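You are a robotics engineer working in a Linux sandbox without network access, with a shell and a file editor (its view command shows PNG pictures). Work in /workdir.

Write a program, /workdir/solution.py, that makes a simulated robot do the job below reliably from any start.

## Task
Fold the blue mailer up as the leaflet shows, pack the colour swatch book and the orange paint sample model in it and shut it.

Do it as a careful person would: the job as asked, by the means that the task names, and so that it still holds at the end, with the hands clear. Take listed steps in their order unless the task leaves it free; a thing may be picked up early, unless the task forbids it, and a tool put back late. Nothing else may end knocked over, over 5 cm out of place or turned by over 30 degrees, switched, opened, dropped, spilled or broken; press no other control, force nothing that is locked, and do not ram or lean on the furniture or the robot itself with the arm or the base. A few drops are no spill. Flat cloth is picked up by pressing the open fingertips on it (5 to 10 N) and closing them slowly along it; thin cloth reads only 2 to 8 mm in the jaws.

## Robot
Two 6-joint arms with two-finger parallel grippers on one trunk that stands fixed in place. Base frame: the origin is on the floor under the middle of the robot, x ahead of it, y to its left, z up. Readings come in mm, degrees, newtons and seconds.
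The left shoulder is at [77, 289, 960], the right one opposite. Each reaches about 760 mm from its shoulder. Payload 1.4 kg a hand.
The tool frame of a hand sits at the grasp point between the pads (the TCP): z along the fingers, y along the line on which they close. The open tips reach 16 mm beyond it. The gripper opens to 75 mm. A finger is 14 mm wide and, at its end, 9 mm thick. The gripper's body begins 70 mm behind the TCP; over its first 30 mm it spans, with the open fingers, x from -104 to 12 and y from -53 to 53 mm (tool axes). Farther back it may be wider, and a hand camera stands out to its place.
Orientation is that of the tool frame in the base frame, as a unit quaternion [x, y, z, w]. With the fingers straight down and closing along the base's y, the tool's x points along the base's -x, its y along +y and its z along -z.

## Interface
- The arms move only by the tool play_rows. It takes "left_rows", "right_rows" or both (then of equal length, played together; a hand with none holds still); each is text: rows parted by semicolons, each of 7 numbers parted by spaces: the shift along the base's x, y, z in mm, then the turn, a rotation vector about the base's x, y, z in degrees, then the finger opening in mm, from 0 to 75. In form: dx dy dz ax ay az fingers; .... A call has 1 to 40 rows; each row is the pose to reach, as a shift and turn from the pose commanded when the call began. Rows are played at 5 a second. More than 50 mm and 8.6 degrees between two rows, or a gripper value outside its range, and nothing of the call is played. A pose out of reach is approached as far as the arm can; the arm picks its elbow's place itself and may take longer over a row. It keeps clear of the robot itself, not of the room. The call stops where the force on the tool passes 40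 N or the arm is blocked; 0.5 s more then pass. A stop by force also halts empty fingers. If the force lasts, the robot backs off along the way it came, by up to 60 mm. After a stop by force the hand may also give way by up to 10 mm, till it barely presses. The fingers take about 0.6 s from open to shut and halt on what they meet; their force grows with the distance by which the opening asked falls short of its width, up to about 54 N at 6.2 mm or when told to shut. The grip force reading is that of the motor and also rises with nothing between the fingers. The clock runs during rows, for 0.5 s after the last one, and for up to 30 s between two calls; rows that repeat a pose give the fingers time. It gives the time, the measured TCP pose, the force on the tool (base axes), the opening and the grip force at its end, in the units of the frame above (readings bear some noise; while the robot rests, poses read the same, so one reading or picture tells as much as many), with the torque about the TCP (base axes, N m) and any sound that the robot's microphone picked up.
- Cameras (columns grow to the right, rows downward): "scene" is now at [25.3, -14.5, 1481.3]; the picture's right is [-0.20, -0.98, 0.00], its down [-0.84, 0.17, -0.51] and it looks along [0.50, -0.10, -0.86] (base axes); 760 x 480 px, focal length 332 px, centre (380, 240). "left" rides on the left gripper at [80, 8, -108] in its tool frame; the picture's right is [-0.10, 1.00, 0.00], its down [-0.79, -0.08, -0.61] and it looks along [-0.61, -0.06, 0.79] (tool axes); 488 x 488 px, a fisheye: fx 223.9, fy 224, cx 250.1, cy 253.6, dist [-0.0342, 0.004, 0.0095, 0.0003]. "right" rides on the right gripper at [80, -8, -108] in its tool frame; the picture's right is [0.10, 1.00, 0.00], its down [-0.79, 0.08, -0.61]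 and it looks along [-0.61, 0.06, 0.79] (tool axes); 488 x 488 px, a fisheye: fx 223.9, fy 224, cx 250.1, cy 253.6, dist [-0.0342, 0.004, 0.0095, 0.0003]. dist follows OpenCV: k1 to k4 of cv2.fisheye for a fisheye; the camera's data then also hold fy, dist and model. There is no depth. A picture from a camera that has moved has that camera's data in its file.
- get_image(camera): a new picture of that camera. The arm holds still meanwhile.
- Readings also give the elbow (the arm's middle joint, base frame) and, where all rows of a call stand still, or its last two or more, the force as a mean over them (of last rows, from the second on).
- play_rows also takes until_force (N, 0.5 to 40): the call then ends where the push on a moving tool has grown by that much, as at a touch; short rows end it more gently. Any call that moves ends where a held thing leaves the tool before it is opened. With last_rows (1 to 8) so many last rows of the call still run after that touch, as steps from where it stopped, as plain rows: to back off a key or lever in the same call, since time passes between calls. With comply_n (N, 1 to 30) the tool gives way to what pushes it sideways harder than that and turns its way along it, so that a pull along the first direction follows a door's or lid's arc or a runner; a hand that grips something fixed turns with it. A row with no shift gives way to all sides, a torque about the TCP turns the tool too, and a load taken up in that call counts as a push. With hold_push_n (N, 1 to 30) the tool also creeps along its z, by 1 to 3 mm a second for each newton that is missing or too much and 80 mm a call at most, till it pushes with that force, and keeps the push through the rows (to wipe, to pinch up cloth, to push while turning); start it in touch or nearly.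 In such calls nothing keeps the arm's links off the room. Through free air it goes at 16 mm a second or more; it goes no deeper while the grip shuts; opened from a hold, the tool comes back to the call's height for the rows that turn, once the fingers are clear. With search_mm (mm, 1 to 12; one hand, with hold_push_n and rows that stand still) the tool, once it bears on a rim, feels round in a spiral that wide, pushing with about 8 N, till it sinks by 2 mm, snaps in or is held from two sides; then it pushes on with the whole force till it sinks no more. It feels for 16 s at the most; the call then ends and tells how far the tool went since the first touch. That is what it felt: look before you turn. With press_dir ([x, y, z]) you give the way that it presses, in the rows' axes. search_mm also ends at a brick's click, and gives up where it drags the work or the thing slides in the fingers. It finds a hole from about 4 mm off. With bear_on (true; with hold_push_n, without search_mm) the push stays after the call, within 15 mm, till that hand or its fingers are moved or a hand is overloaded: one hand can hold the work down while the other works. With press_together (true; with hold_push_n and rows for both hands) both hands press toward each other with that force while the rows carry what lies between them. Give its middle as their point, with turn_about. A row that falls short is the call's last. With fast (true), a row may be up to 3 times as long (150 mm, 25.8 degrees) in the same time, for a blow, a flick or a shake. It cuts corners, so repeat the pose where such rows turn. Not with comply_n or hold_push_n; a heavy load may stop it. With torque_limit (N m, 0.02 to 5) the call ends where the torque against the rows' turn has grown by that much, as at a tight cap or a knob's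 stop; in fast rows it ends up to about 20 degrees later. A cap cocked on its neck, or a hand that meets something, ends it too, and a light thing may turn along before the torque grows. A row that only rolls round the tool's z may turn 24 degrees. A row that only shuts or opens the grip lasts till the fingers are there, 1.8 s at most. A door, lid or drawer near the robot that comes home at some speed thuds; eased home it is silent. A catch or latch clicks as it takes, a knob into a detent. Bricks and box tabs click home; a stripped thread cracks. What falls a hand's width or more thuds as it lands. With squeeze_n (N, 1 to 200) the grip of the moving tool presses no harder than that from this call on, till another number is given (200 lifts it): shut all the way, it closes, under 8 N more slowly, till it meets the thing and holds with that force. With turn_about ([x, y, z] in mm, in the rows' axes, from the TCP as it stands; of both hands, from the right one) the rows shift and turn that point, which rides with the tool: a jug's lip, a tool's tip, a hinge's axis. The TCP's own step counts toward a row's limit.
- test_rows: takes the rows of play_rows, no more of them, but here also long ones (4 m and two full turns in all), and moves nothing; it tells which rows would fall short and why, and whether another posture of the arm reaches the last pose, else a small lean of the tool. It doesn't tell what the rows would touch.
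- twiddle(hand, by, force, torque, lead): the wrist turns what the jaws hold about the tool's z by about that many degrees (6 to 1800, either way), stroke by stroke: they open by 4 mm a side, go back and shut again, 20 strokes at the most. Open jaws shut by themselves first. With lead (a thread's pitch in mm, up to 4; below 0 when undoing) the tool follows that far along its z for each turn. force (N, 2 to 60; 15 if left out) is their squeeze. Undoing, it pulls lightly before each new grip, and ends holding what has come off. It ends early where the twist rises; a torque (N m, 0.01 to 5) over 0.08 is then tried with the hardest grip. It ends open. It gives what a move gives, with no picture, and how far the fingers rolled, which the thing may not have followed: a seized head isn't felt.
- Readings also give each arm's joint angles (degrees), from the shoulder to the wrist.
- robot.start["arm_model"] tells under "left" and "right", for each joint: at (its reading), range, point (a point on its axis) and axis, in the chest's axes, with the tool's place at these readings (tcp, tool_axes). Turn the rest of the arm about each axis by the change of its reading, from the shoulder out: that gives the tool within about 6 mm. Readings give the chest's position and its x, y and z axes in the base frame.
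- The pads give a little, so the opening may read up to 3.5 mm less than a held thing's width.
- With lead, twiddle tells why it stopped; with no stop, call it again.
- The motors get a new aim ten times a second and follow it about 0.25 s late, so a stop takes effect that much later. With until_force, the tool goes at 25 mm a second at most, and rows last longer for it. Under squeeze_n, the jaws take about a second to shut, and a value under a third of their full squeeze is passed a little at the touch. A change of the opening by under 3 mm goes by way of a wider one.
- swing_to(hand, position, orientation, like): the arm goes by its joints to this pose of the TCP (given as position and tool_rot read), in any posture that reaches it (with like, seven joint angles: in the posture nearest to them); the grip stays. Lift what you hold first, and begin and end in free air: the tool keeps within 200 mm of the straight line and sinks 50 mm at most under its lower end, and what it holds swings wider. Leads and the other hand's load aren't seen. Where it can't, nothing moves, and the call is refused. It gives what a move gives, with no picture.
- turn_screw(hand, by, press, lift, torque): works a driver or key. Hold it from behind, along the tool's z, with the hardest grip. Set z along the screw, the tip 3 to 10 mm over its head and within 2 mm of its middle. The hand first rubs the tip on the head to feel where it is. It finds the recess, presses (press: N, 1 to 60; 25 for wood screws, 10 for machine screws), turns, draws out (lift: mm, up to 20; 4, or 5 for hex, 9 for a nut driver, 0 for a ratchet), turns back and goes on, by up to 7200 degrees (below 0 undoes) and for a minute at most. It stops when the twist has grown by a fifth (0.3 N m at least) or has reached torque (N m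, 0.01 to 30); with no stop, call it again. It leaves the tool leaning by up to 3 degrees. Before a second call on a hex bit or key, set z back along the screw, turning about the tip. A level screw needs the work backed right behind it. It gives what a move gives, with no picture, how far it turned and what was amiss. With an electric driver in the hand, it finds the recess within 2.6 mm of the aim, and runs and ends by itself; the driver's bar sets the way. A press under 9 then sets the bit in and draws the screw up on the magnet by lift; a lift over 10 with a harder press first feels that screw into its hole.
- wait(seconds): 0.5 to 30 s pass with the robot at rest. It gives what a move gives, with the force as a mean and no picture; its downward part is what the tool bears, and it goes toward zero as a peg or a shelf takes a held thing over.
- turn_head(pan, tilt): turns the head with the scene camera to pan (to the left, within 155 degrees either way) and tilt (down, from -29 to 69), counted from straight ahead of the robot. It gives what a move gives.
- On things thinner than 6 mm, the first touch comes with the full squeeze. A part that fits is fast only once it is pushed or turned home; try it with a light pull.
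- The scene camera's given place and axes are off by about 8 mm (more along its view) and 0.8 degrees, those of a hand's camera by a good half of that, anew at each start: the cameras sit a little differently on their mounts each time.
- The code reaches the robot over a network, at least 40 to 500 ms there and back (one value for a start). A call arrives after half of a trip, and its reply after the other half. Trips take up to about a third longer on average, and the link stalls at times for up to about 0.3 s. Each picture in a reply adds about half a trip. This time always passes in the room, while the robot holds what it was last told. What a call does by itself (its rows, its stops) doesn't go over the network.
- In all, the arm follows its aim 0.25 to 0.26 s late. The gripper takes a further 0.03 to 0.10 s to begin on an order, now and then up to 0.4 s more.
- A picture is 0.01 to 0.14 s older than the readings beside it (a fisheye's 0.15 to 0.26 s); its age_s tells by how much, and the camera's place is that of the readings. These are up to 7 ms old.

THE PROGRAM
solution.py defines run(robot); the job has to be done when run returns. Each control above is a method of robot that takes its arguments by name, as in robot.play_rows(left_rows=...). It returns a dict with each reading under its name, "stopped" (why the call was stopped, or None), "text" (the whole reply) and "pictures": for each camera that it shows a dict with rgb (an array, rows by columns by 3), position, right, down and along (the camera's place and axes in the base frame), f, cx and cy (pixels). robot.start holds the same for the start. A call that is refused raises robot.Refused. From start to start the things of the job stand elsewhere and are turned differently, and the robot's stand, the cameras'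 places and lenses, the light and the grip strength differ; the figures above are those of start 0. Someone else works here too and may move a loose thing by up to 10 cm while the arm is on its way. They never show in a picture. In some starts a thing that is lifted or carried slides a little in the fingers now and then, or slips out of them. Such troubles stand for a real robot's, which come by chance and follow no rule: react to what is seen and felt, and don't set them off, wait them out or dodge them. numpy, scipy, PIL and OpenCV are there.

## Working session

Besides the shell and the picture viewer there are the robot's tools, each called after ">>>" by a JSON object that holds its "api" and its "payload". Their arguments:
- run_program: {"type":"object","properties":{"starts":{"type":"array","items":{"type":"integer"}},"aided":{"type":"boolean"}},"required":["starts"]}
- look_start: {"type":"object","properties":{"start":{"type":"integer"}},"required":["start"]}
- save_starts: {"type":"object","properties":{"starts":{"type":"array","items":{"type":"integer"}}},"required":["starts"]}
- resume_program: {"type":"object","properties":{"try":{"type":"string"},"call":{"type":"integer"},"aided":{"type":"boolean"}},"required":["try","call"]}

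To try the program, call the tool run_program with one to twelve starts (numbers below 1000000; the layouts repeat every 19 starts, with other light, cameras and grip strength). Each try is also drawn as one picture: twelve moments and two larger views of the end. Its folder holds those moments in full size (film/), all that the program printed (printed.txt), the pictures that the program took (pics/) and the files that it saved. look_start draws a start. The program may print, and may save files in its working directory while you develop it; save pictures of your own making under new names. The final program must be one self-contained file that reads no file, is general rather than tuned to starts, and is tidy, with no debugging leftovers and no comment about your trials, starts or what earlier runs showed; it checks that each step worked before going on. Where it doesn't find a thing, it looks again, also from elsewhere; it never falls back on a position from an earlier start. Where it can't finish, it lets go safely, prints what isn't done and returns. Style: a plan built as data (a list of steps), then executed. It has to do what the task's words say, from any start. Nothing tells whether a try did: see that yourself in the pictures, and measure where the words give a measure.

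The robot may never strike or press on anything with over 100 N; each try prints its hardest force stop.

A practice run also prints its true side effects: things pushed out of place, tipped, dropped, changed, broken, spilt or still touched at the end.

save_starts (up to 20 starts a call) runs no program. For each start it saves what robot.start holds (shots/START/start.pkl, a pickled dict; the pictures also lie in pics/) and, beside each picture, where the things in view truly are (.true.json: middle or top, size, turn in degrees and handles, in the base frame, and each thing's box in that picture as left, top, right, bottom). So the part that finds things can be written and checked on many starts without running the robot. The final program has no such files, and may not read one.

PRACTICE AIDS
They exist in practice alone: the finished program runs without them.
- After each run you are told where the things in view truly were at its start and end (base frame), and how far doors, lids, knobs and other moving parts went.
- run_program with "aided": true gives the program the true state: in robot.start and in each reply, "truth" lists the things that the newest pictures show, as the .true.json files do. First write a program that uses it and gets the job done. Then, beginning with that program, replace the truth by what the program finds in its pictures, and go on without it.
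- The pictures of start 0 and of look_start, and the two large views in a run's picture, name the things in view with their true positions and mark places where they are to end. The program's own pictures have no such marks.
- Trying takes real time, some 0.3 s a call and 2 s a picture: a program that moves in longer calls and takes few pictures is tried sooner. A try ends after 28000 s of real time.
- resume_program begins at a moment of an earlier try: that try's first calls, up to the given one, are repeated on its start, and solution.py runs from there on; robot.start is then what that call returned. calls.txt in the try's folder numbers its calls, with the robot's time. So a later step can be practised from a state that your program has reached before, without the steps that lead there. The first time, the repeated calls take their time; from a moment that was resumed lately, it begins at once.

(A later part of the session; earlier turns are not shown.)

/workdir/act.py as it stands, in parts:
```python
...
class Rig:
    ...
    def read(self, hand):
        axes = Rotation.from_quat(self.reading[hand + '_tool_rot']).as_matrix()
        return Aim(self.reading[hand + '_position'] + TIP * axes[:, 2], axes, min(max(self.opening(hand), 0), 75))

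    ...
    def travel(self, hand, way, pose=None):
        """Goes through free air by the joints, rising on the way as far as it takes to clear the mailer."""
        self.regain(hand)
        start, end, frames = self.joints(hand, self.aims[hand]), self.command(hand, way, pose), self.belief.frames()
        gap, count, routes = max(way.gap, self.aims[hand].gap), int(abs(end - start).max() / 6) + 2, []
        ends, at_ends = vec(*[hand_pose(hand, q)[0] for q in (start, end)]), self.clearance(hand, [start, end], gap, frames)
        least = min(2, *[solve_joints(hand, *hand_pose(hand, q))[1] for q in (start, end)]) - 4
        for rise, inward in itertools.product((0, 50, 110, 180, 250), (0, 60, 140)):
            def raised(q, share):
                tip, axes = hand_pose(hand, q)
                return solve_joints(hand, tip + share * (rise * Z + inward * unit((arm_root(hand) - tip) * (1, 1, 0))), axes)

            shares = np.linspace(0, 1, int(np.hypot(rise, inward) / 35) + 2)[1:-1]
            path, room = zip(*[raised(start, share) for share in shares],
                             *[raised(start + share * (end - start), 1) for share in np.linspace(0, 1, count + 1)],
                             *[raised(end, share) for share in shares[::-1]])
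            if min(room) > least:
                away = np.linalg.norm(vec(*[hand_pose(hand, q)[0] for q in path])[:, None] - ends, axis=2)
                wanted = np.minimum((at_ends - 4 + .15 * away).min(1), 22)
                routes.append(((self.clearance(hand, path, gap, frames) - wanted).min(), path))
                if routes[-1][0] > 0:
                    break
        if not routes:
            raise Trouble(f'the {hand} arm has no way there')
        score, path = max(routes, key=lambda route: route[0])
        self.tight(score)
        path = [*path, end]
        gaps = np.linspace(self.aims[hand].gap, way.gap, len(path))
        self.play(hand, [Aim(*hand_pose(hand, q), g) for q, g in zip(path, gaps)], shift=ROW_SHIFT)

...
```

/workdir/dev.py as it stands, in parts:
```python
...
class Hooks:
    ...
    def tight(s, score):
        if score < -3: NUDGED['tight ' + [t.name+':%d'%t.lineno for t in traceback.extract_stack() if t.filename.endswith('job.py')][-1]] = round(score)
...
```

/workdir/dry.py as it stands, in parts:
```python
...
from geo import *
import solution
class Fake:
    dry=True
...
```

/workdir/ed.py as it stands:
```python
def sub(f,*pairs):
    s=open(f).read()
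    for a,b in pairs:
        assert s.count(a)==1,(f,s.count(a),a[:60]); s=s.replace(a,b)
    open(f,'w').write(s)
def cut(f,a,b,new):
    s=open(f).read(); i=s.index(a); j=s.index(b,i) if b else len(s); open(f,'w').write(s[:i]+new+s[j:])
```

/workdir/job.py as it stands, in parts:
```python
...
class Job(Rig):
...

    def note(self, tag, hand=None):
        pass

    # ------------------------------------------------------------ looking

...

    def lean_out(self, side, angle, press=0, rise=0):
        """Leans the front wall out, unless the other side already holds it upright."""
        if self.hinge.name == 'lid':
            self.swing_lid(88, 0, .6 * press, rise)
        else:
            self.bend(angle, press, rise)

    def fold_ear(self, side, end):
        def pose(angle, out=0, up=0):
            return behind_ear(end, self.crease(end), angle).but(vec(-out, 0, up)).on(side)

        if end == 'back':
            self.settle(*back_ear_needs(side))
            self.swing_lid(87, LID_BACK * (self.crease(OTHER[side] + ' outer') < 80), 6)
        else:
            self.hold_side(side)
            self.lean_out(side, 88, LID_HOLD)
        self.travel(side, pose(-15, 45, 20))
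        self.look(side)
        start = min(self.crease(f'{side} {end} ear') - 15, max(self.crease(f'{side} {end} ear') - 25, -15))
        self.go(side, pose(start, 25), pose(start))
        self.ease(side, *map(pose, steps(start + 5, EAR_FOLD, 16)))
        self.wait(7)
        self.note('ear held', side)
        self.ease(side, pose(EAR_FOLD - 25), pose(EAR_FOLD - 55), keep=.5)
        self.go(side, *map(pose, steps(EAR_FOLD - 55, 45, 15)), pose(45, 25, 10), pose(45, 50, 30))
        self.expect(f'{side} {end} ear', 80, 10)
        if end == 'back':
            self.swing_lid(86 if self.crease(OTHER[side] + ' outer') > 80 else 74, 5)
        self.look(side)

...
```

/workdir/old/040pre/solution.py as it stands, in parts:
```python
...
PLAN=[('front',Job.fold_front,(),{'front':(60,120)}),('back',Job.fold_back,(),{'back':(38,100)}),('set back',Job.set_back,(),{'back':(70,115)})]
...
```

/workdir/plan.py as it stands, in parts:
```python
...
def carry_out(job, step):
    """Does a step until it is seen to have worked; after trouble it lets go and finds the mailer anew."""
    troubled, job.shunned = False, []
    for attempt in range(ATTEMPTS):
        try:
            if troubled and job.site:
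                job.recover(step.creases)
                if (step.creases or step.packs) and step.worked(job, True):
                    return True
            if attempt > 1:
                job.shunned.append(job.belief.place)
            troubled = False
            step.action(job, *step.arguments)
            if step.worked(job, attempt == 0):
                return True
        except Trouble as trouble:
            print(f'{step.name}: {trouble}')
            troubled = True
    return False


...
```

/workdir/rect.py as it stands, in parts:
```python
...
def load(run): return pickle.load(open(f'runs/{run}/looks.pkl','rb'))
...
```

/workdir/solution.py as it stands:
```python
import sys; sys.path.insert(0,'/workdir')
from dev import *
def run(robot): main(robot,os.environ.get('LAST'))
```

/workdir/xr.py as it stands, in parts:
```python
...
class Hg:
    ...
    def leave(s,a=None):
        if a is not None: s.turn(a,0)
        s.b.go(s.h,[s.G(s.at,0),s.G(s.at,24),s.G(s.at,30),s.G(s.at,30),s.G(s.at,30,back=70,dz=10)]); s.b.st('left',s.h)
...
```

>>> {"api": "resume_program", "payload": {"try": "043_start130", "call": 378, "aided": true}}

```text
start 130: the program ran to its end; ended at 875 s after 82 calls; force stops 0; side effects: none; picture: runs/044_start130/film.png
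truly, at the start (base frame, mm): blue mailer middle [379.0, 108.0, 741.0], turned -80.0 degrees; colour swatch book middle [533.0, -203.0, 752.0], turned 93.0 degrees; blue mailer inside top [383.0, 108.0, 743.0], turned -80.0 degrees; orange paint sample model middle [609.0, -196.0, 753.0], turned 98.0 degrees; blue mailer front wall middle [299.0, 93.0, 741.0], turned to 0.0 degrees (shut 90.0, open 0.0); blue mailer right front ear middle [319.0, -12.0, 741.0], turned to -0.0 degrees (shut 90.0, open 0.0); blue mailer left front ear middle [281.0, 199.0, 741.0], turned to -0.0 degrees (shut 90.0, open 0.0); blue mailer right outer wall middle [400.0, -10.0, 741.0], turned to -0.0 degrees (shut 90.0, open 0.0); blue mailer left outer wall middle [358.0, 225.0, 741.0], turned to -0.0 degrees (shut 90.0, open 0.0); blue mailer right wall top middle [406.0, -43.0, 741.0], turned to -0.0 degrees (shut 90.0, open 0.0); blue mailer left wall top middle [353.0, 258.0, 741.0], turned to -0.0 degrees (shut 90.0, open 0.0); blue mailer back wall middle [460.0, 122.0, 741.0], turned to -0.0 degrees (shut 90.0, open 0.0); blue mailer right inner wall middle [412.0, -75.0, 741.0], turned to -0.0 degrees (shut 90.0, open 0.0); blue mailer right back ear middle [477.0, 16.0, 741.0], turned to 0.0 degrees (shut 90.0, open 0.0); blue mailer left inner wall middle [347.0, 290.0, 741.0], turned to -0.0 degrees (shut 90.0, open 0.0); blue mailer left back ear middle [440.0, 227.0, 741.0], turned to 0.0 degrees (shut 90.0, open 0.0)
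truly, at the end (base frame, mm): blue mailer middle [367.0, 15.0, 741.0], turned -91.0 degrees; colour swatch book middle [367.0, 20.0, 751.0], turned -94.0 degrees; blue mailer inside top [371.0, 15.0, 743.0], turned -91.0 degrees; orange paint sample model middle [605.0, -196.0, 753.0], turned 104.0 degrees; blue mailer left wall top middle [370.0, 141.0, 792.0], turned to 46.3 degrees (shut 90.0, open 0.0); blue mailer left inner wall middle [369.0, 113.0, 805.0], turned to 64.2 degrees (shut 90.0, open 0.0); blue mailer right wall top middle [364.0, -111.0, 793.0], turned to 43.9 degrees (shut 90.0, open 0.0); blue mailer left outer wall middle [369.0, 123.0, 765.0], turned to 50.8 degrees (shut 90.0, open 0.0); blue mailer left lid wing middle [437.0, 112.0, 851.0], turned to -0.3 degrees (shut 90.0, open 0.0); blue mailer left front ear middle [335.0, 104.0, 774.0], turned to 81.5 degrees (shut 90.0, open 0.0); blue mailer right inner wall middle [364.0, -82.0, 806.0], turned to 65.1 degrees (shut 90.0, open 0.0); blue mailer left back ear middle [403.0, 102.0, 774.0], turned to 82.5 degrees (shut 90.0, open 0.0); blue mailer right lid wing middle [432.0, -86.0, 851.0], turned to -0.1 degrees (shut 90.0, open 0.0); blue mailer right outer wall middle [364.0, -92.0, 766.0], turned to 51.9 degrees (shut 90.0, open 0.0); blue mailer right front ear middle [331.0, -73.0, 774.0], turned to 80.8 degrees (shut 90.0, open 0.0); blue mailer right back ear middle [398.0, -71.0, 774.0], turned to 89.3 degrees (shut 90.0, open 0.0)
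truly, parts that move: blue mailer front wall turns from 90 (shut) to 0 (open) degrees: 0 at the start, 0 to 147.3 on the way, 81.5 at the end; blue mailer right front ear turns from 90 (shut) to 0 (open) degrees: -0 at the start, -25.4 to 137.2 on the way, 80.8 at the end; blue mailer left front ear turns from 90 (shut) to 0 (open) degrees: -0 at the start, -25.4 to 138.2 on the way, 81.5 at the end; blue mailer right outer wall turns from 90 (shut) to 0 (open) degrees: -0 at the start, -0 to 92.8 on the way, 51.9 at the end; blue mailer left outer wall turns from 90 (shut) to 0 (open) degrees: -0 at the start, -0 to 90.4 on the way, 50.8 at the end; blue mailer right wall top turns from 90 (shut) to 0 (open) degrees: -0 at the start, -0.1 to 77.8 on the way, 43.9 at the end; blue mailer left wall top turns from 90 (shut) to 0 (open) degrees: -0 at the start, -0 to 97.3 on the way, 46.3 at the end; blue mailer back wall turns from 90 (shut) to 0 (open) degrees: -0 at the start, -0.6 to 139.9 on the way, 81.3 at the end
resumed /workdir/runs/043_start130/marks2.pkl paint sample 378 off 10.5
```

```bash
cd /workdir; ls runs | tail -2; f=$(ls -d runs/044*); grep -v "  arc" $f/log.txt | cut -c1-150 | head -50; sed -n 1,85p geo.py
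```

```text
043_start132
044_start130
382 look scene 0.60 [0] lo~90/51 lt~84/46 li~95/64 ro~90/52 rt~84/44 ri~95/65
384 item 0.71 0.70 [ 4. -6. -4.] err[7 -2 y1] | B=81 lfe=82 lbe=82 lo=51 lt=46 li=64 rfe=81 ro=52 rt=44 ri=65
390 down r[208 246 12] F[1 -4 4] op64 err[7 -2 y1] | 
392 picked r[207 244 93] F[-2 6 -1] op38 err[7 -2 y1] | 
TROUBLE ['pack:590', 'look:67', 'look:45']
paint sample: the mailer is not where it should be
395 BEFORE err[7 -2 y1] | F=82 B=81 lfe=82 lbe=82 lo=51 lt=46 li=64 rfe=81 rbe=89 ro=52 rt=44 ri=65
paint sample: the mailer is not to be found
417 BEFORE err[7 -2 y1] | F=82 B=81 lfe=82 lbe=82 lo=51 lt=46 li=64 rfe=81 rbe=89 ro=52 rt=44 ri=65
paint sample: the mailer is not to be found
430 BEFORE err[7 -2 y1] | F=82 B=81 lfe=82 lbe=82 lo=51 lt=46 li=64 rfe=81 rbe=89 ro=52 rt=44 ri=65
paint sample: the mailer is not to be found
443 BEFORE err[7 -2 y1] | F=82 B=81 lfe=82 lbe=82 lo=51 lt=46 li=64 rfe=81 rbe=89 ro=52 rt=44 ri=65
paint sample: the mailer is not to be found
456 == paint sample err[7 -2 y1] |  col[-5 -0 10 y-3 t0] ora[207 242 12 y-165 t0]
GAVE UP paint sample
459 END err[7 -2 y1] | F=82 B=81 lfe=82 lbe=82 lo=51 lt=46 li=64 rfe=81 rbe=89 ro=52 rt=44 ri=65 col[-5 -0 10 y-3 t0] ora[207 242 12 y-165 t0]
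t 872.2 {}
marks paint sample:379 end:457
import copy
import itertools
from contextlib import suppress
from typing import NamedTuple

import cv2
import numpy as np
from scipy import ndimage
from scipy.optimize import least_squares
from scipy.sparse import coo_matrix
from scipy.sparse.csgraph import dijkstra
from scipy.spatial.transform import Rotation

# ---------------------------------------------------------------- geometry (mm, degrees, newtons)

X, Y, Z = np.eye(3)
RAD = np.pi / 180


def vec(*values):
    return np.array(values, float)


def cos(degrees):
    return np.cos(degrees * RAD)


def sin(degrees):
    return np.sin(degrees * RAD)


def unit(v):
    return v / (np.linalg.norm(v, axis=-1, keepdims=True) + 1e-12)


def wrap(degrees):
    return (degrees + 180) % 360 - 180


def spin(rotation_vector):
    """The matrix of a rotation vector given in degrees."""
    return Rotation.from_rotvec(np.asarray(rotation_vector) * RAD).as_matrix()


def rotvec(matrix):
    return Rotation.from_matrix(matrix).as_rotvec() / RAD


def frame(axes, origin):
    matrix = np.eye(4)
    matrix[:3, :3], matrix[:3, 3] = axes, origin
    return matrix


def into(matrix, points):
    """Points of a frame, in the coordinates of its parent."""
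    return np.asarray(points, float) @ matrix[:3, :3].T + matrix[:3, 3]


def out_of(matrix, points):
    return (points - matrix[:3, 3]) @ matrix[:3, :3]


def steps(start, end, *sizes):
    """Even steps from start (left out) to end."""
    return np.linspace(start, end, int(np.max(abs(end - start) / vec(*sizes))) + 2)[1:]


def inside(points, polygon):
    a, b = polygon, np.roll(polygon, -1, 0)
    x, y = points[:, :1], points[:, 1:2]
    cut = a[:, 0] + (y - a[:, 1]) * (b[:, 0] - a[:, 0]) / (b[:, 1] - a[:, 1] + 1e-12)
    return (((a[:, 1] > y) != (b[:, 1] > y)) & (x < cut)).sum(1) % 2 == 1


def polygon_distance(points, polygon):
    """Distance of points in space from a polygon that lies in the plane z = 0."""
    edge, offset = np.roll(polygon, -1, 0) - polygon, points[:, None, :2] - polygon
    share = np.clip((offset * edge).sum(-1) / (edge * edge).sum(-1), 0, 1)
    beside = np.linalg.norm(offset - share[..., None] * edge, axis=-1).min(1)
    return np.hypot(np.where(inside(points, polygon), 0, beside), points[:, 2])


# ---------------------------------------------------------------- the arms
# A hand's pose is the point between its fingertips and its tool axes.
```

```bash
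cd /workdir; export OMP_NUM_THREADS=1 OPENBLAS_NUM_THREADS=1; cp solution.py driver.py; python3 - <<'E'
from ed import *
sub('act.py',("""        score, path = max(routes, key=lambda route: route[0])
        self.tight(score)
        path = [*path, end]
""","""        self.tight(max(route[0] for route in routes))
        path = [*max(routes, key=lambda route: route[0])[1], end]
"""))
sub('dry.py',("import solution\n","import driver as solution\n"))
E
cat > build.py <<'E'
"""joins the modules into final.py"""
import re,ast,collections
HEAD='''"""Folds the blue mailer as the leaflet shows, packs the swatch book and the paint sample in it, and shuts it.

The mailer is a tree of panels. Its place and creases, and the errors of the cameras and the soft arms, are estimated
by fitting the panels' edges to pictures. Each fold is a series of hand poses in the mailer's frame; before it, the
mailer is carried to where both arms reach those poses. PLAN, at the end, lists the steps and what each has to leave.
"""
'''
out=[HEAD]
for m in 'geo eye act ways job plan'.split():
    t=open(m+'.py').read()
    t=re.sub(r'^from \w+ import \*\n\n?','',t,flags=re.M)
    t=t.replace("    def note(self, tag, hand=None):\n        pass\n\n","")
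    t=re.sub(r'^ *self\.(note|tight)\(.*\n','',t,flags=re.M)
    out.append(t.strip('\n')+'\n'+('\n\n' if m!='plan' else ''))
s=''.join(out); open('final.py','w').write(s); tree=ast.parse(s)
names=collections.Counter(re.findall(r'[A-Za-z_]\w*',s))
print(len(s.split('\n')),'lines; longest',max(map(len,s.split('\n'))),'>130:',sum(len(l)>130 for l in s.split('\n')))
defs=[n.name for n in ast.walk(tree) if isinstance(n,(ast.FunctionDef,ast.ClassDef))]+[n.id for n in ast.walk(tree) if isinstance(n,ast.Name) and isinstance(n.ctx,ast.Store)]+[a.asname or a.name for n in ast.walk(tree) if isinstance(n,(ast.Import,ast.ImportFrom)) for a in n.names]
print('once:',sorted({d for d in defs if names[d]==1}))
for f in ast.walk(tree):
    if isinstance(f,ast.FunctionDef):
        st={n.id for n in ast.walk(f) if isinstance(n,ast.Name) and isinstance(n.ctx,ast.Store)}|{a.arg for a in f.args.args}; ld={n.id for n in ast.walk(f) if isinstance(n,ast.Name) and isinstance(n.ctx,ast.Load)}
        if st-ld-{'_','self'}: print('unused in',f.name,st-ld-{'_','self'})
E
python3 build.py; sed -n 192,345p geo.py
```

```text
2197 lines; longest 141 >130: 8
once: ['__eq__']
unused in lean_out {'side'}
    return [part @ axes.T + tip for part in parts] + [np.r_[a + ball, b + ball] for a, b in zip(links, links[1:])] + [motor]


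def tool_axes(along, closing):
    along = unit(along)
    closing = unit(closing - along * (along @ closing))
    return np.c_[np.cross(closing, along), closing, along]


def leaning(toward, tilt, closing=None):
    """Fingers down, the hand leaning toward an azimuth; closing is the azimuth of its y axis when upright."""
    closing = toward if closing is None else closing
    return spin(tilt * vec(-sin(toward), cos(toward), 0)) @ spin(Z * (closing - 90)) @ DOWN


class Way(NamedTuple):
    """A pose of a hand, as a rule in the mailer's frame."""
    at: np.ndarray
    axes: np.ndarray
    gap: float = 0    # the opening of the fingers
    press: float = 0  # the force with which it bears down
    pad: int = 0      # 0: `at` lies between the fingertips; +1 or -1: at the tip on that side of the tool's y

    def but(self, shift=(0, 0, 0), back=0, **changes):
        return self._replace(at=self.at + shift - back * self.axes[:, 2], **changes)

    @property
    def tip(self):
        return self.at - self.axes[:, 1] * self.pad * self.gap / 2

    def on(self, side):
        """The pose, worked out for the mailer's left side, for either side."""
        flip = vec(SIGN[side], 1, 1)
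        return self._replace(at=self.at * flip, axes=self.axes * flip[:, None] * vec(1, SIGN[side], 1),
                             pad=self.pad * SIGN[side])


# ---------------------------------------------------------------- the mailer
# Its frame lies in the middle of the base: x to the right, y toward the lid, z up from the card's middle plane.

TABLE, CARD = 740, 2.5


def place_frame(place, height=TABLE + CARD / 2):
    """The frame of a thing on the table; a place is its x, y and yaw."""
    return frame(spin(Z * place[2]), vec(*place[:2], height))


def at_places(places, points):
    """For each place of the mailer, these points of its frame in the base frame."""
    turns = Rotation.from_euler('z', places[:, 2:], degrees=True).as_matrix()
    return points @ turns.transpose(0, 2, 1) + np.c_[places[:, :2], np.full(len(places), TABLE)][:, None]


class Panel(NamedTuple):
    parent: str
    crease: np.ndarray   # a point of the crease, in the flat blank
    outward: np.ndarray  # the direction from the crease into the panel
    outline: np.ndarray

    @property
    def corners(self):
        return np.pad(self.outline, ((0, 0), (0, 1)))


def mailer_panels():
    def both(*half):
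        return np.r_[vec(*half), vec(*half)[::-1] * (-1, 1)]

    panels = {
        'base': Panel('', 0 * X, 0 * X, both((88.3, -51.5), (88.3, 51.5))),
        'front': Panel('base', -51.5 * Y, -Y, both((.1, -102), (7, -105), (10, -112.3), (85, -112.3), (85, -51.5))),
        'back': Panel('base', 51.5 * Y, Y, both((85, 51.5), (85, 112.4))),
        'lid': Panel('back', 112.4 * Y, Y, both((77, 112.4), (77, 212))),
        'flap': Panel('lid', 212 * Y, Y, both((72, 212), (72, 252), (67, 264), (55, 269)))}
    ear = vec((85, 54), (127, 54), (131, 58), (131, 96), (105, 109), (85, 112))
    for side in HANDS:
        for name, parent, crease, outline in (
                ('front ear', 'front', 85, ear * (1, -1)),
                ('back ear', 'back', 85, ear),
                ('outer', 'base', 88.3, vec((88.3, -52), (149.4, -52), (149.4, 52), (88.3, 52))),
                ('top', side + ' outer', 149.4, vec((149.4, -49), (156.3, -48.5), (156.3, 48.5), (149.4, 49))),
                ('inner', side + ' top', 156.3, vec((156.3, -48.5), (213.5, -45.5), (213.5, -11), (216.5, -9),
                                                    (216.5, 9), (213.5, 11), (213.5, 45.5), (156.3, 48.5))),
                ('wing', 'lid', 77, vec((77, 113.5), (85, 114.5), (97, 120), (113, 135), (128, 160), (128, 189),
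                                        (77, 208)))):
            s = -SIGN[side]
            panels[f'{side} {name}'] = Panel(parent, s * crease * X, s * X, outline * (s, 1))
    return panels


PANELS = mailer_panels()
CREASES = list(PANELS)[1:]


def panel_frames(angles):
    """For each panel, the frame that takes the flat blank to where that panel stands."""
    frames = {'base': np.eye(4)}
    for name in CREASES:
        panel = PANELS[name]
        axes = spin(np.cross(panel.outward, Z) * angles.get(name, 0))
        frames[name] = frames[panel.parent] @ frame(axes, panel.crease - axes @ panel.crease)
    return frames


def card_distance(points, frames):
    return np.min([polygon_distance(out_of(matrix, points), PANELS[name].outline) for name, matrix in frames.items()], 0)


def touching(frames, name, point, axes):
    """The pose in which shut fingers just touch the outer face of a panel, their tip at a point of the blank."""
    matrix = frames[name]
    tip = into(matrix, vec(*point, 0))
    fingers = out_of(matrix, SHUT_FINGERS @ axes.T + tip)
    depth = fingers[inside(fingers, PANELS[name].outline), 2].max(initial=2)
    return Way(tip - matrix[:3, 2] * (depth + CARD / 2), axes)


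SHUT_FINGERS = finger_points(0)


class Hinge:
    """Poses of a hand that points at a crease, with its fingers closing across the card."""

    def __init__(self, name, along, slant=0, flip=1, angles=None):
        panel = PANELS[name]
        parent = panel_frames(angles or {})[panel.parent] if panel.parent != 'base' else np.eye(4)
        line = np.abs(np.cross(panel.outward, Z))
        self.name, self.along, self.slant, self.flip, self.angles = name, along, slant, flip, angles or {}
        self.origin = into(parent, panel.crease + along * line)
        self.out, self.up, self.line = (parent[:3, :3] @ v for v in (panel.outward, Z, line))
        self.width = np.sort((panel.outline - panel.crease[:2]) @ panel.outward[:2])[-4 if 'inner' in name else -1]
        self.corner = 6.7 * abs(sin(slant))  # how far the corner of a slanted fingertip leads its middle

    def __eq__(self, other):
        return all(getattr(self, key) == getattr(other, key) for key in ('name', 'along', 'slant', 'flip'))

    def at(self, angles):
        """The same hold, with the creases at other angles."""
        return Hinge(self.name, self.along, self.slant, self.flip, angles)

    def depth(self, radius):
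        """How far fingers that pinch at this radius have to draw back to be free of the panel."""
        if self.name == 'lid':  # the fingers come in over the flap's corner or over a wing
            return ((72 if abs(self.slant) < 50 else 120) + 10 - abs(self.along)) / sin(abs(self.slant))
        return (self.width - radius) / cos(self.slant)

    def way(self, out, up, angle, gap, press=0, pad=0):
        """pad +1 places the finger on the side of the panel's inner face, -1 the other one."""
        radial, normal = cos(angle) * self.out + sin(angle) * self.up, cos(angle) * self.up - sin(angle) * self.out
        axes = tool_axes(-cos(self.slant) * radial - sin(self.slant) * self.line, self.flip * normal)
        return Way(self.origin + out * self.out + up * self.up, axes, gap, press, self.flip * pad)

    def grip(self, angle, radius, gap=0, press=0):
```

```bash
cd /workdir; export OMP_NUM_THREADS=1 OPENBLAS_NUM_THREADS=1; sed -i 's/self.lean_out(side, /self.lean_out(/; s/def lean_out(self, side, angle/def lean_out(self, angle/' job.py; python3 - <<'E'
from ed import *
sub('plan.py',("        except Trouble as trouble:","        except (Trouble, np.linalg.LinAlgError) as trouble:"))
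E
python3 build.py; awk 'length>128 {print FILENAME": "FNR": "length}' geo.py eye.py act.py ways.py job.py plan.py | tr '\n' ' '; timeout 500 python3 dry.py 2 3 13 15 8 18 6 2>&1 | cut -c1-200
```

```text
2197 lines; longest 141 >130: 8
once: ['__eq__']
geo.py: 154: 138 act.py: 144: 129 act.py: 203: 129 ways.py: 237: 131 job.py: 161: 129 job.py: 187: 242 job.py: 213: 131 job.py: 219: 141 job.py: 224: 134 job.py: 340: 136 job.py: 513: 141 job.py: 571: 134 job.py: 715: 133 2 dry 412 calls 1017 s
3 dry 405 calls 1024 s
13 dry 396 calls 960 s
15 dry 415 calls 1030 s
  nudged {'settle:202 pinch:301': 4, 'pack:589': 4}
8 dry 401 calls 982 s
18 dry 388 calls 946 s
6 dry 387 calls 957 s
```

```bash
cd /workdir; cp final.py solution.py; mkdir -p old/045; cp geo.py eye.py act.py ways.py job.py plan.py dev.py final.py old/045/
```

```text
(no output)
```

>>> {"api": "run_program", "payload": {"starts": [133,137], "aided": false}}

```text
start 133: the program ran to its end; ended at 872 s after 470 calls; force stops 0; side effects: none; picture: runs/045_start133/film.png
truly, at the start (base frame, mm): blue mailer middle [473.0, 72.0, 741.0], turned -33.0 degrees; colour swatch book middle [445.0, -289.0, 752.0], turned 86.0 degrees; blue mailer inside top [475.0, 75.0, 743.0], turned -33.0 degrees; orange paint sample model middle [521.0, -292.0, 753.0], turned 91.0 degrees; blue mailer left lid wing middle [478.0, 262.0, 741.0], turned to 0.0 degrees (shut 90.0, open 0.0); blue mailer left back ear middle [427.0, 198.0, 741.0], turned to 0.0 degrees (shut 90.0, open 0.0); blue mailer left inner wall middle [317.0, 173.0, 741.0], turned to -0.0 degrees (shut 90.0, open 0.0); blue mailer tuck flap middle [603.0, 273.0, 741.0], turned to -0.0 degrees (shut 90.0, open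 0.0); blue mailer left wall top middle [345.0, 155.0, 741.0], turned to -0.0 degrees (shut 90.0, open 0.0); blue mailer lid middle [561.0, 208.0, 741.0], turned to -0.0 degrees (shut 90.0, open 0.0); blue mailer left outer wall middle [373.0, 137.0, 741.0], turned to -0.0 degrees (shut 90.0, open 0.0); white sample tray middle [481.0, -291.0, 745.0], turned 88.0 degrees; blue mailer back wall middle [518.0, 141.0, 741.0], turned to -0.0 degrees (shut 90.0, open 0.0)
truly, at the end (base frame, mm): blue mailer middle [436.0, 41.0, 741.0], turned -131.0 degrees; orange paint sample model middle [433.0, 41.0, 768.0], turned 43.0 degrees; white sample tray middle [477.0, -291.0, 745.0], turned 88.0 degrees; blue mailer front wall middle [396.0, 76.0, 772.0], turned to 86.6 degrees (shut 90.0, open 0.0); blue mailer tuck flap middle [399.0, 73.0, 771.0], turned to 88.1 degrees (shut 90.0, open 0.0); blue mailer left wall top middle [492.0, 105.0, 802.0], turned to 92.6 degrees (shut 90.0, open 0.0); blue mailer left outer wall middle [494.0, 108.0, 772.0], turned to 89.6 degrees (shut 90.0, open 0.0); blue mailer left lid wing middle [488.0, 99.0, 778.0], turned to 89.0 degrees (shut 90.0, open 0.0); blue mailer left inner wall middle [490.0, 103.0, 773.0], turned to 86.7 degrees (shut 90.0, open 0.0); blue mailer lid middle [437.0, 41.0, 800.0], turned to 91.4 degrees (shut 90.0, open 0.0); blue mailer right wall top middle [381.0, -23.0, 803.0], turned to 88.7 degrees (shut 90.0, open 0.0); blue mailer right outer wall middle [378.0, -26.0, 772.0], turned to 89.5 degrees (shut 90.0, open 0.0); blue mailer right inner wall middle [383.0, -21.0, 773.0], turned to 90.6 degrees (shut 90.0, open 0.0); blue mailer right lid wing middle [387.0, -18.0, 778.0], turned to 89.0 degrees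 (shut 90.0, open 0.0)
truly, parts that move: blue mailer left lid wing turns from 90 (shut) to 0 (open) degrees: 0 at the start, -0.2 to 148 on the way, 89 at the end; blue mailer left back ear turns from 90 (shut) to 0 (open) degrees: 0 at the start, -1.1 to 140.8 on the way, 89.4 at the end; blue mailer left inner wall turns from 90 (shut) to 0 (open) degrees: -0 at the start, -0 to 99.6 on the way, 86.7 at the end; blue mailer tuck flap turns from 90 (shut) to 0 (open) degrees: -0 at the start, -2.4 to 127.7 on the way, 88.1 at the end; blue mailer left wall top turns from 90 (shut) to 0 (open) degrees: -0 at the start, -0 to 98.4 on the way, 92.6 at the end; blue mailer lid turns from 90 (shut) to 0 (open) degrees: -0 at the start, -1.2 to 91.4 on the way, 91.4 at the end; blue mailer left outer wall turns from 90 (shut) to 0 (open) degrees: -0 at the start, -0 to 90.4 on the way, 89.6 at the end; blue mailer back wall turns from 90 (shut) to 0 (open) degrees: -0 at the start, -0.2 to 139.5 on the way, 91.3 at the end
The mailer is folded, packed and shut.

start 137: the program ran to its end; ended at 967 s after 520 calls; force stops 0; side effects: none; picture: runs/045_start137/film.png
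truly, at the start (base frame, mm): blue mailer middle [452.0, 178.0, 741.0], turned -66.0 degrees; colour swatch book middle [567.0, -295.0, 752.0], turned -179.0 degrees; blue mailer inside top [456.0, 180.0, 743.0], turned -66.0 degrees; orange paint sample model middle [562.0, -219.0, 753.0], turned -174.0 degrees; blue mailer left inner wall middle [376.0, 348.0, 741.0], turned to -0.0 degrees (shut 90.0, open 0.0); blue mailer left wall top middle [390.0, 318.0, 741.0], turned to -0.0 degrees (shut 90.0, open 0.0); blue mailer left outer wall middle [404.0, 287.0, 741.0], turned to -0.0 degrees (shut 90.0, open 0.0); blue mailer left back ear middle [482.0, 309.0, 741.0], turned to 0.0 degrees (shut 90.0, open 0.0); blue mailer left front ear middle [335.0, 243.0, 741.0], turned to -0.0 degrees (shut 90.0, open 0.0); blue mailer left lid wing middle [560.0, 335.0, 741.0], turned to 0.0 degrees (shut 90.0, open 0.0); white sample tray middle [565.0, -259.0, 745.0], turned -177.0 degrees; blue mailer back wall middle [527.0, 211.0, 741.0], turned to -0.0 degrees (shut 90.0, open 0.0); blue mailer front wall middle [377.0, 145.0, 741.0], turned to 0.0 degrees (shut 90.0, open 0.0); blue mailer lid middle [600.0, 244.0, 741.0], turned to -0.0 degrees (shut 90.0, open 0.0)
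truly, at the end (base frame, mm): blue mailer middle [441.0, 112.0, 741.0], turned -41.0 degrees; blue mailer inside top [444.0, 115.0, 743.0], turned -41.0 degrees; blue mailer left wall top middle [377.0, 167.0, 802.0], turned to 92.5 degrees (shut 90.0, open 0.0); blue mailer left outer wall middle [374.0, 170.0, 772.0], turned to 89.6 degrees (shut 90.0, open 0.0); blue mailer left lid wing middle [383.0, 163.0, 778.0], turned to 89.0 degrees (shut 90.0, open 0.0); blue mailer left inner wall middle [379.0, 165.0, 773.0], turned to 86.9 degrees (shut 90.0, open 0.0); blue mailer left front ear middle [356.0, 143.0, 772.0], turned to 89.4 degrees (shut 90.0, open 0.0); blue mailer lid middle [441.0, 112.0, 800.0], turned to 91.4 degrees (shut 90.0, open 0.0); blue mailer back wall middle [474.0, 151.0, 772.0], turned to 91.3 degrees (shut 90.0, open 0.0); white sample tray middle [565.0, -257.0, 745.0], turned -177.0 degrees; blue mailer tuck flap middle [409.0, 75.0, 771.0], turned to 88.1 degrees (shut 90.0, open 0.0); blue mailer front wall middle [406.0, 71.0, 772.0], turned to 84.8 degrees (shut 90.0, open 0.0); blue mailer right wall top middle [506.0, 57.0, 803.0], turned to 84.6 degrees (shut 90.0, open 0.0); blue mailer right lid wing middle [501.0, 63.0, 778.0], turned to 89.0 degrees (shut 90.0, open 0.0)
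truly, parts that move: blue mailer left inner wall turns from 90 (shut) to 0 (open) degrees: -0 at the start, -0 to 106.7 on the way, 86.9 at the end; blue mailer left wall top turns from 90 (shut) to 0 (open) degrees: -0 at the start, -0 to 98.7 on the way, 92.5 at the end; blue mailer left outer wall turns from 90 (shut) to 0 (open) degrees: -0 at the start, -0.1 to 90.4 on the way, 89.6 at the end; blue mailer left back ear turns from 90 (shut) to 0 (open) degrees: 0 at the start, -1.1 to 142.6 on the way, 89.4 at the end; blue mailer left front ear turns from 90 (shut) to 0 (open) degrees: -0 at the start, -26.3 to 145.2 on the way, 89.4 at the end; blue mailer left lid wing turns from 90 (shut) to 0 (open) degrees: 0 at the start, 0 to 149.8 on the way, 89 at the end; blue mailer back wall turns from 90 (shut) to 0 (open) degrees: -0 at the start, -0.1 to 139.8 on the way, 91.3 at the end; blue mailer front wall turns from 90 (shut) to 0 (open) degrees: 0 at the start, 0 to 147.6 on the way, 84.8 at the end
front wall: the left hand has lost what it held
The mailer is folded, packed and shut.
```

View /workdir/runs/045_start133/film.png

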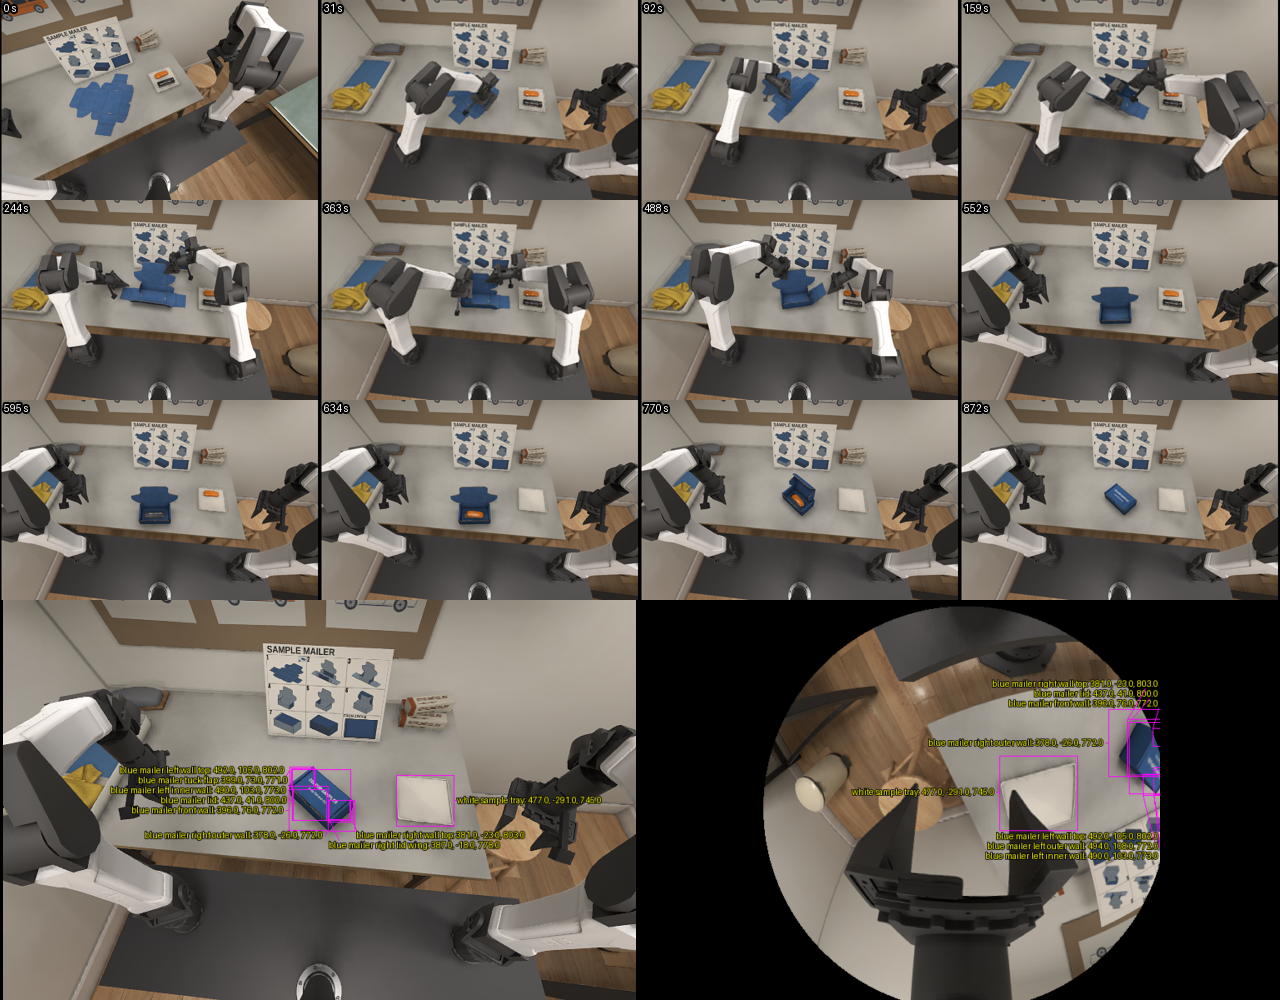

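```bash
cd /workdir; ls runs/045_start133 runs/045_start133/film | head -30; ls runs/045_start133/pics | wc -l; sed -n '100,103p' runs/045_start133/calls.txt | cut -c1-250; df -h . | tail -1
```

```text
runs/045_start133:
calls.txt
film
film.png
pics
printed.txt
solution.py

runs/045_start133/film:
00_0s.png
01_31s.png
02_92s.png
03_159s.png
04_244s.png
05_363s.png
06_488s.png
07_552s.png
08_595s.png
09_634s.png
10_770s.png
11_872s.png
162
100 218.6 s play_rows
101 219.8 s play_rows
102 220.9 s play_rows
103 222.0 s play_rows
/dev/vda        252G   13G   69G  16% /
```

```bash
cd /workdir; export OMP_NUM_THREADS=1 OPENBLAS_NUM_THREADS=1; cat > mvd.py <<'E'
import pickle,glob,sys,numpy as np
for f in sorted(glob.glob(f'runs/{sys.argv[1]}_start*/log.pkl')):
    try: L=pickle.load(open(f,'rb'))
    except Exception: continue
    last={}; lastn={}
    for i,e in enumerate(L,1):
        r=e[-1]
        if not isinstance(r,dict): continue
        if 'left_position' in r: H=[np.array(r[h+'_position']) for h in ('left','right')]; op=[r[h+'_opening'] for h in ('left','right')]
        for t in r.get('truth') or []:
            n=t['name']
            if n.startswith('blue mailer '): continue
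            c=np.array(t['centre'])
            if n in last and np.linalg.norm(c-last[n][0])>25:
                d=min(min(np.linalg.norm(h-c),np.linalg.norm(h-last[n][0])) for h in H+last[n][1])
                if (d>(260 if 'blue' in n else 70) and abs(c[2]-last[n][0][2])<3 and c[2]<755 and (('blue' in n) or ('tray' in n) or np.linalg.norm(last[n][0]-last.get('blue mailer',[c*0])[0])>90)): print(f[5:-8],last[n][2],i,n,last[n][0].round(),c.round(),round(d))
            last[n]=(c,H if 'H' in dir() else [],i)
E
python3 mvd.py '0[34]?' | head -30
```

```text
034_start28 162 311 white sample tray [514. -44. 745.] [538. -33. 745.] 179
037_start24 353 354 colour swatch book [291. 228. 748.] [327. 198. 748.] 179
038_start25 458 459 colour swatch book [323. -24. 749.] [375. 260. 751.] 159
038_start26 415 416 colour swatch book [354. 159. 751.] [482. 150. 751.] 207
038_start28 424 425 colour swatch book [342. 161. 751.] [459. 165. 751.] 202
038_start61 408 409 colour swatch book [371. 114. 751.] [480. 106. 751.] 203
039_start57 395 396 colour swatch book [370. 123. 751.] [413.  48. 751.] 160
039_start58 441 442 colour swatch book [368. 155. 751.] [463. 145. 752.] 199
039_start61 401 402 colour swatch book [372. 128. 751.] [483. 124. 751.] 200
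039_start62 404 405 colour swatch book [366. 110. 751.] [466. 105. 752.] 201
039_start66 389 390 colour swatch book [310. 228. 751.] [309. 100. 752.] 173
039_start66 428 429 colour swatch book [327. 140. 751.] [457. 157. 751.] 203
039_start67 413 414 colour swatch book [364. 132. 751.] [468. 111. 751.] 199
040_start112 489 490 colour swatch book [347.  80. 751.] [449.  90. 751.] 198
040_start98 514 515 colour swatch book [309. 183. 751.] [297.  85. 751.] 175
040_start98 467 544 white sample tray [458. -31. 745.] [475. -57. 745.] 104
041_start104 538 539 colour swatch book [309.  98. 751.] [411. 108. 752.] 165
041_start107 428 429 colour swatch book [405. 184. 751.] [403.  69. 752.] 169
041_start108 66 67 orange paint sample model [ 422. -103.  753.] [ 404. -124.  753.] 353
041_start96 449 450 colour swatch book [367. 129. 751.] [442.  61. 751.] 156
041_start97 306 307 white sample tray [ 431. -203.  745.] [ 430. -177.  745.] 90
041_start97 604 605 colour swatch book [401. 100. 751.] [482. -55. 751.] 153
041_start97 569 605 white sample tray [ 439. -169.  745.] [ 459. -229.  745.] 315
042_start100 441 442 colour swatch book [314.  86. 751.] [446.  65. 751.] 168
042_start103 382 383 colour swatch book [347. 207. 751.] [308.  91. 751.] 168
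042_start103 468 469 colour swatch book [326.  89. 751.] [431.  96. 751.] 167
042_start104 422 423 colour swatch book [348. 252. 751.] [319.  63. 752.] 170
042_start104 453 454 colour swatch book [315.  60. 751.] [315. 190. 751.] 170
042_start104 461 462 colour swatch book [314. 191. 751.] [478. 197. 751.] 205
042_start109 432 433 colour swatch book [406. 201. 751.] [363. 113. 751.] 167
```

```bash
cd /workdir; export OMP_NUM_THREADS=1 OPENBLAS_NUM_THREADS=1; cat > mvd.py <<'E'
import pickle,glob,sys,numpy as np
for f in sorted(glob.glob(f'runs/{sys.argv[1]}_start*/log.pkl')):
    try: L=pickle.load(open(f,'rb'))
    except Exception: continue
    last={}; low=0
    for i,e in enumerate(L,1):
        r=e[-1]
        if not isinstance(r,dict): continue
        if 'left_position' in r: H=[np.array(r[h+'_position']) for h in ('left','right')]
        for t in r.get('truth') or []:
            n=t['name']
            if n.startswith('blue mailer '): continue
            c=np.array(t['centre'])
            if n in last and np.linalg.norm(c-last[n][0])>25 and 'H' in dir():
                zs=min(h[2] for h in H+last[n][1]); b=last.get('blue mailer',[c*0])[0]
                if 'blue' in n and i<60 and zs>790 or 'blue' not in n and 'tray' not in n and abs(c[2]-last[n][0][2])<1 and np.linalg.norm(last[n][0]-b)>120 and zs>790: print(f[5:-8],last[n][2],i,n,last[n][0].round(),c.round(),round(zs))
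            last[n]=(c,H if 'H' in dir() else [],i)
E
python3 mvd.py '0[234]?' | head -20; cp driver.py solution.py
```

```text
025_start4 46 47 blue mailer [462. 175. 742.] [448.  81. 741.] 795
027_start19 44 45 blue mailer [478.  65. 744.] [418.  64. 743.] 811
027_start25 54 55 blue mailer [485. 102. 743.] [441.  82. 742.] 799
028_start19 43 44 blue mailer [482.  67. 742.] [387.  67. 742.] 801
028_start37 32 33 blue mailer [473. 131. 746.] [433. 102. 743.] 803
028_start61 32 33 blue mailer [445. 186. 742.] [404. 105. 742.] 795
029_start19 43 44 blue mailer [476.  71. 742.] [352.  71. 743.] 799
029_start24 47 48 blue mailer [447. 191. 742.] [398. 201. 741.] 807
029_start24 52 53 blue mailer [403. 207. 742.] [388. 175. 742.] 806
029_start29 47 48 blue mailer [448. 160. 743.] [443. 189. 743.] 803
029_start61 43 44 blue mailer [444. 180. 744.] [408.  73. 742.] 798
030_start19 42 43 blue mailer [480.  71. 747.] [415.  66. 747.] 805
030_start24 43 44 blue mailer [448. 191. 743.] [412. 212. 741.] 804
030_start29 38 39 blue mailer [442. 160. 744.] [442. 186. 745.] 794
031_start19 46 47 blue mailer [479.  72. 743.] [411.  70. 744.] 801
031_start24 41 42 blue mailer [449. 189. 742.] [415. 214. 742.] 800
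031_start29 41 42 blue mailer [448. 160. 745.] [436. 199. 744.] 795
034_start19 46 47 blue mailer [480.  69. 745.] [417.  66. 743.] 806
034_start24 41 42 blue mailer [448. 190. 744.] [418. 215. 743.] 799
034_start25 41 42 blue mailer [488. 112. 746.] [463. 116. 746.] 800
```

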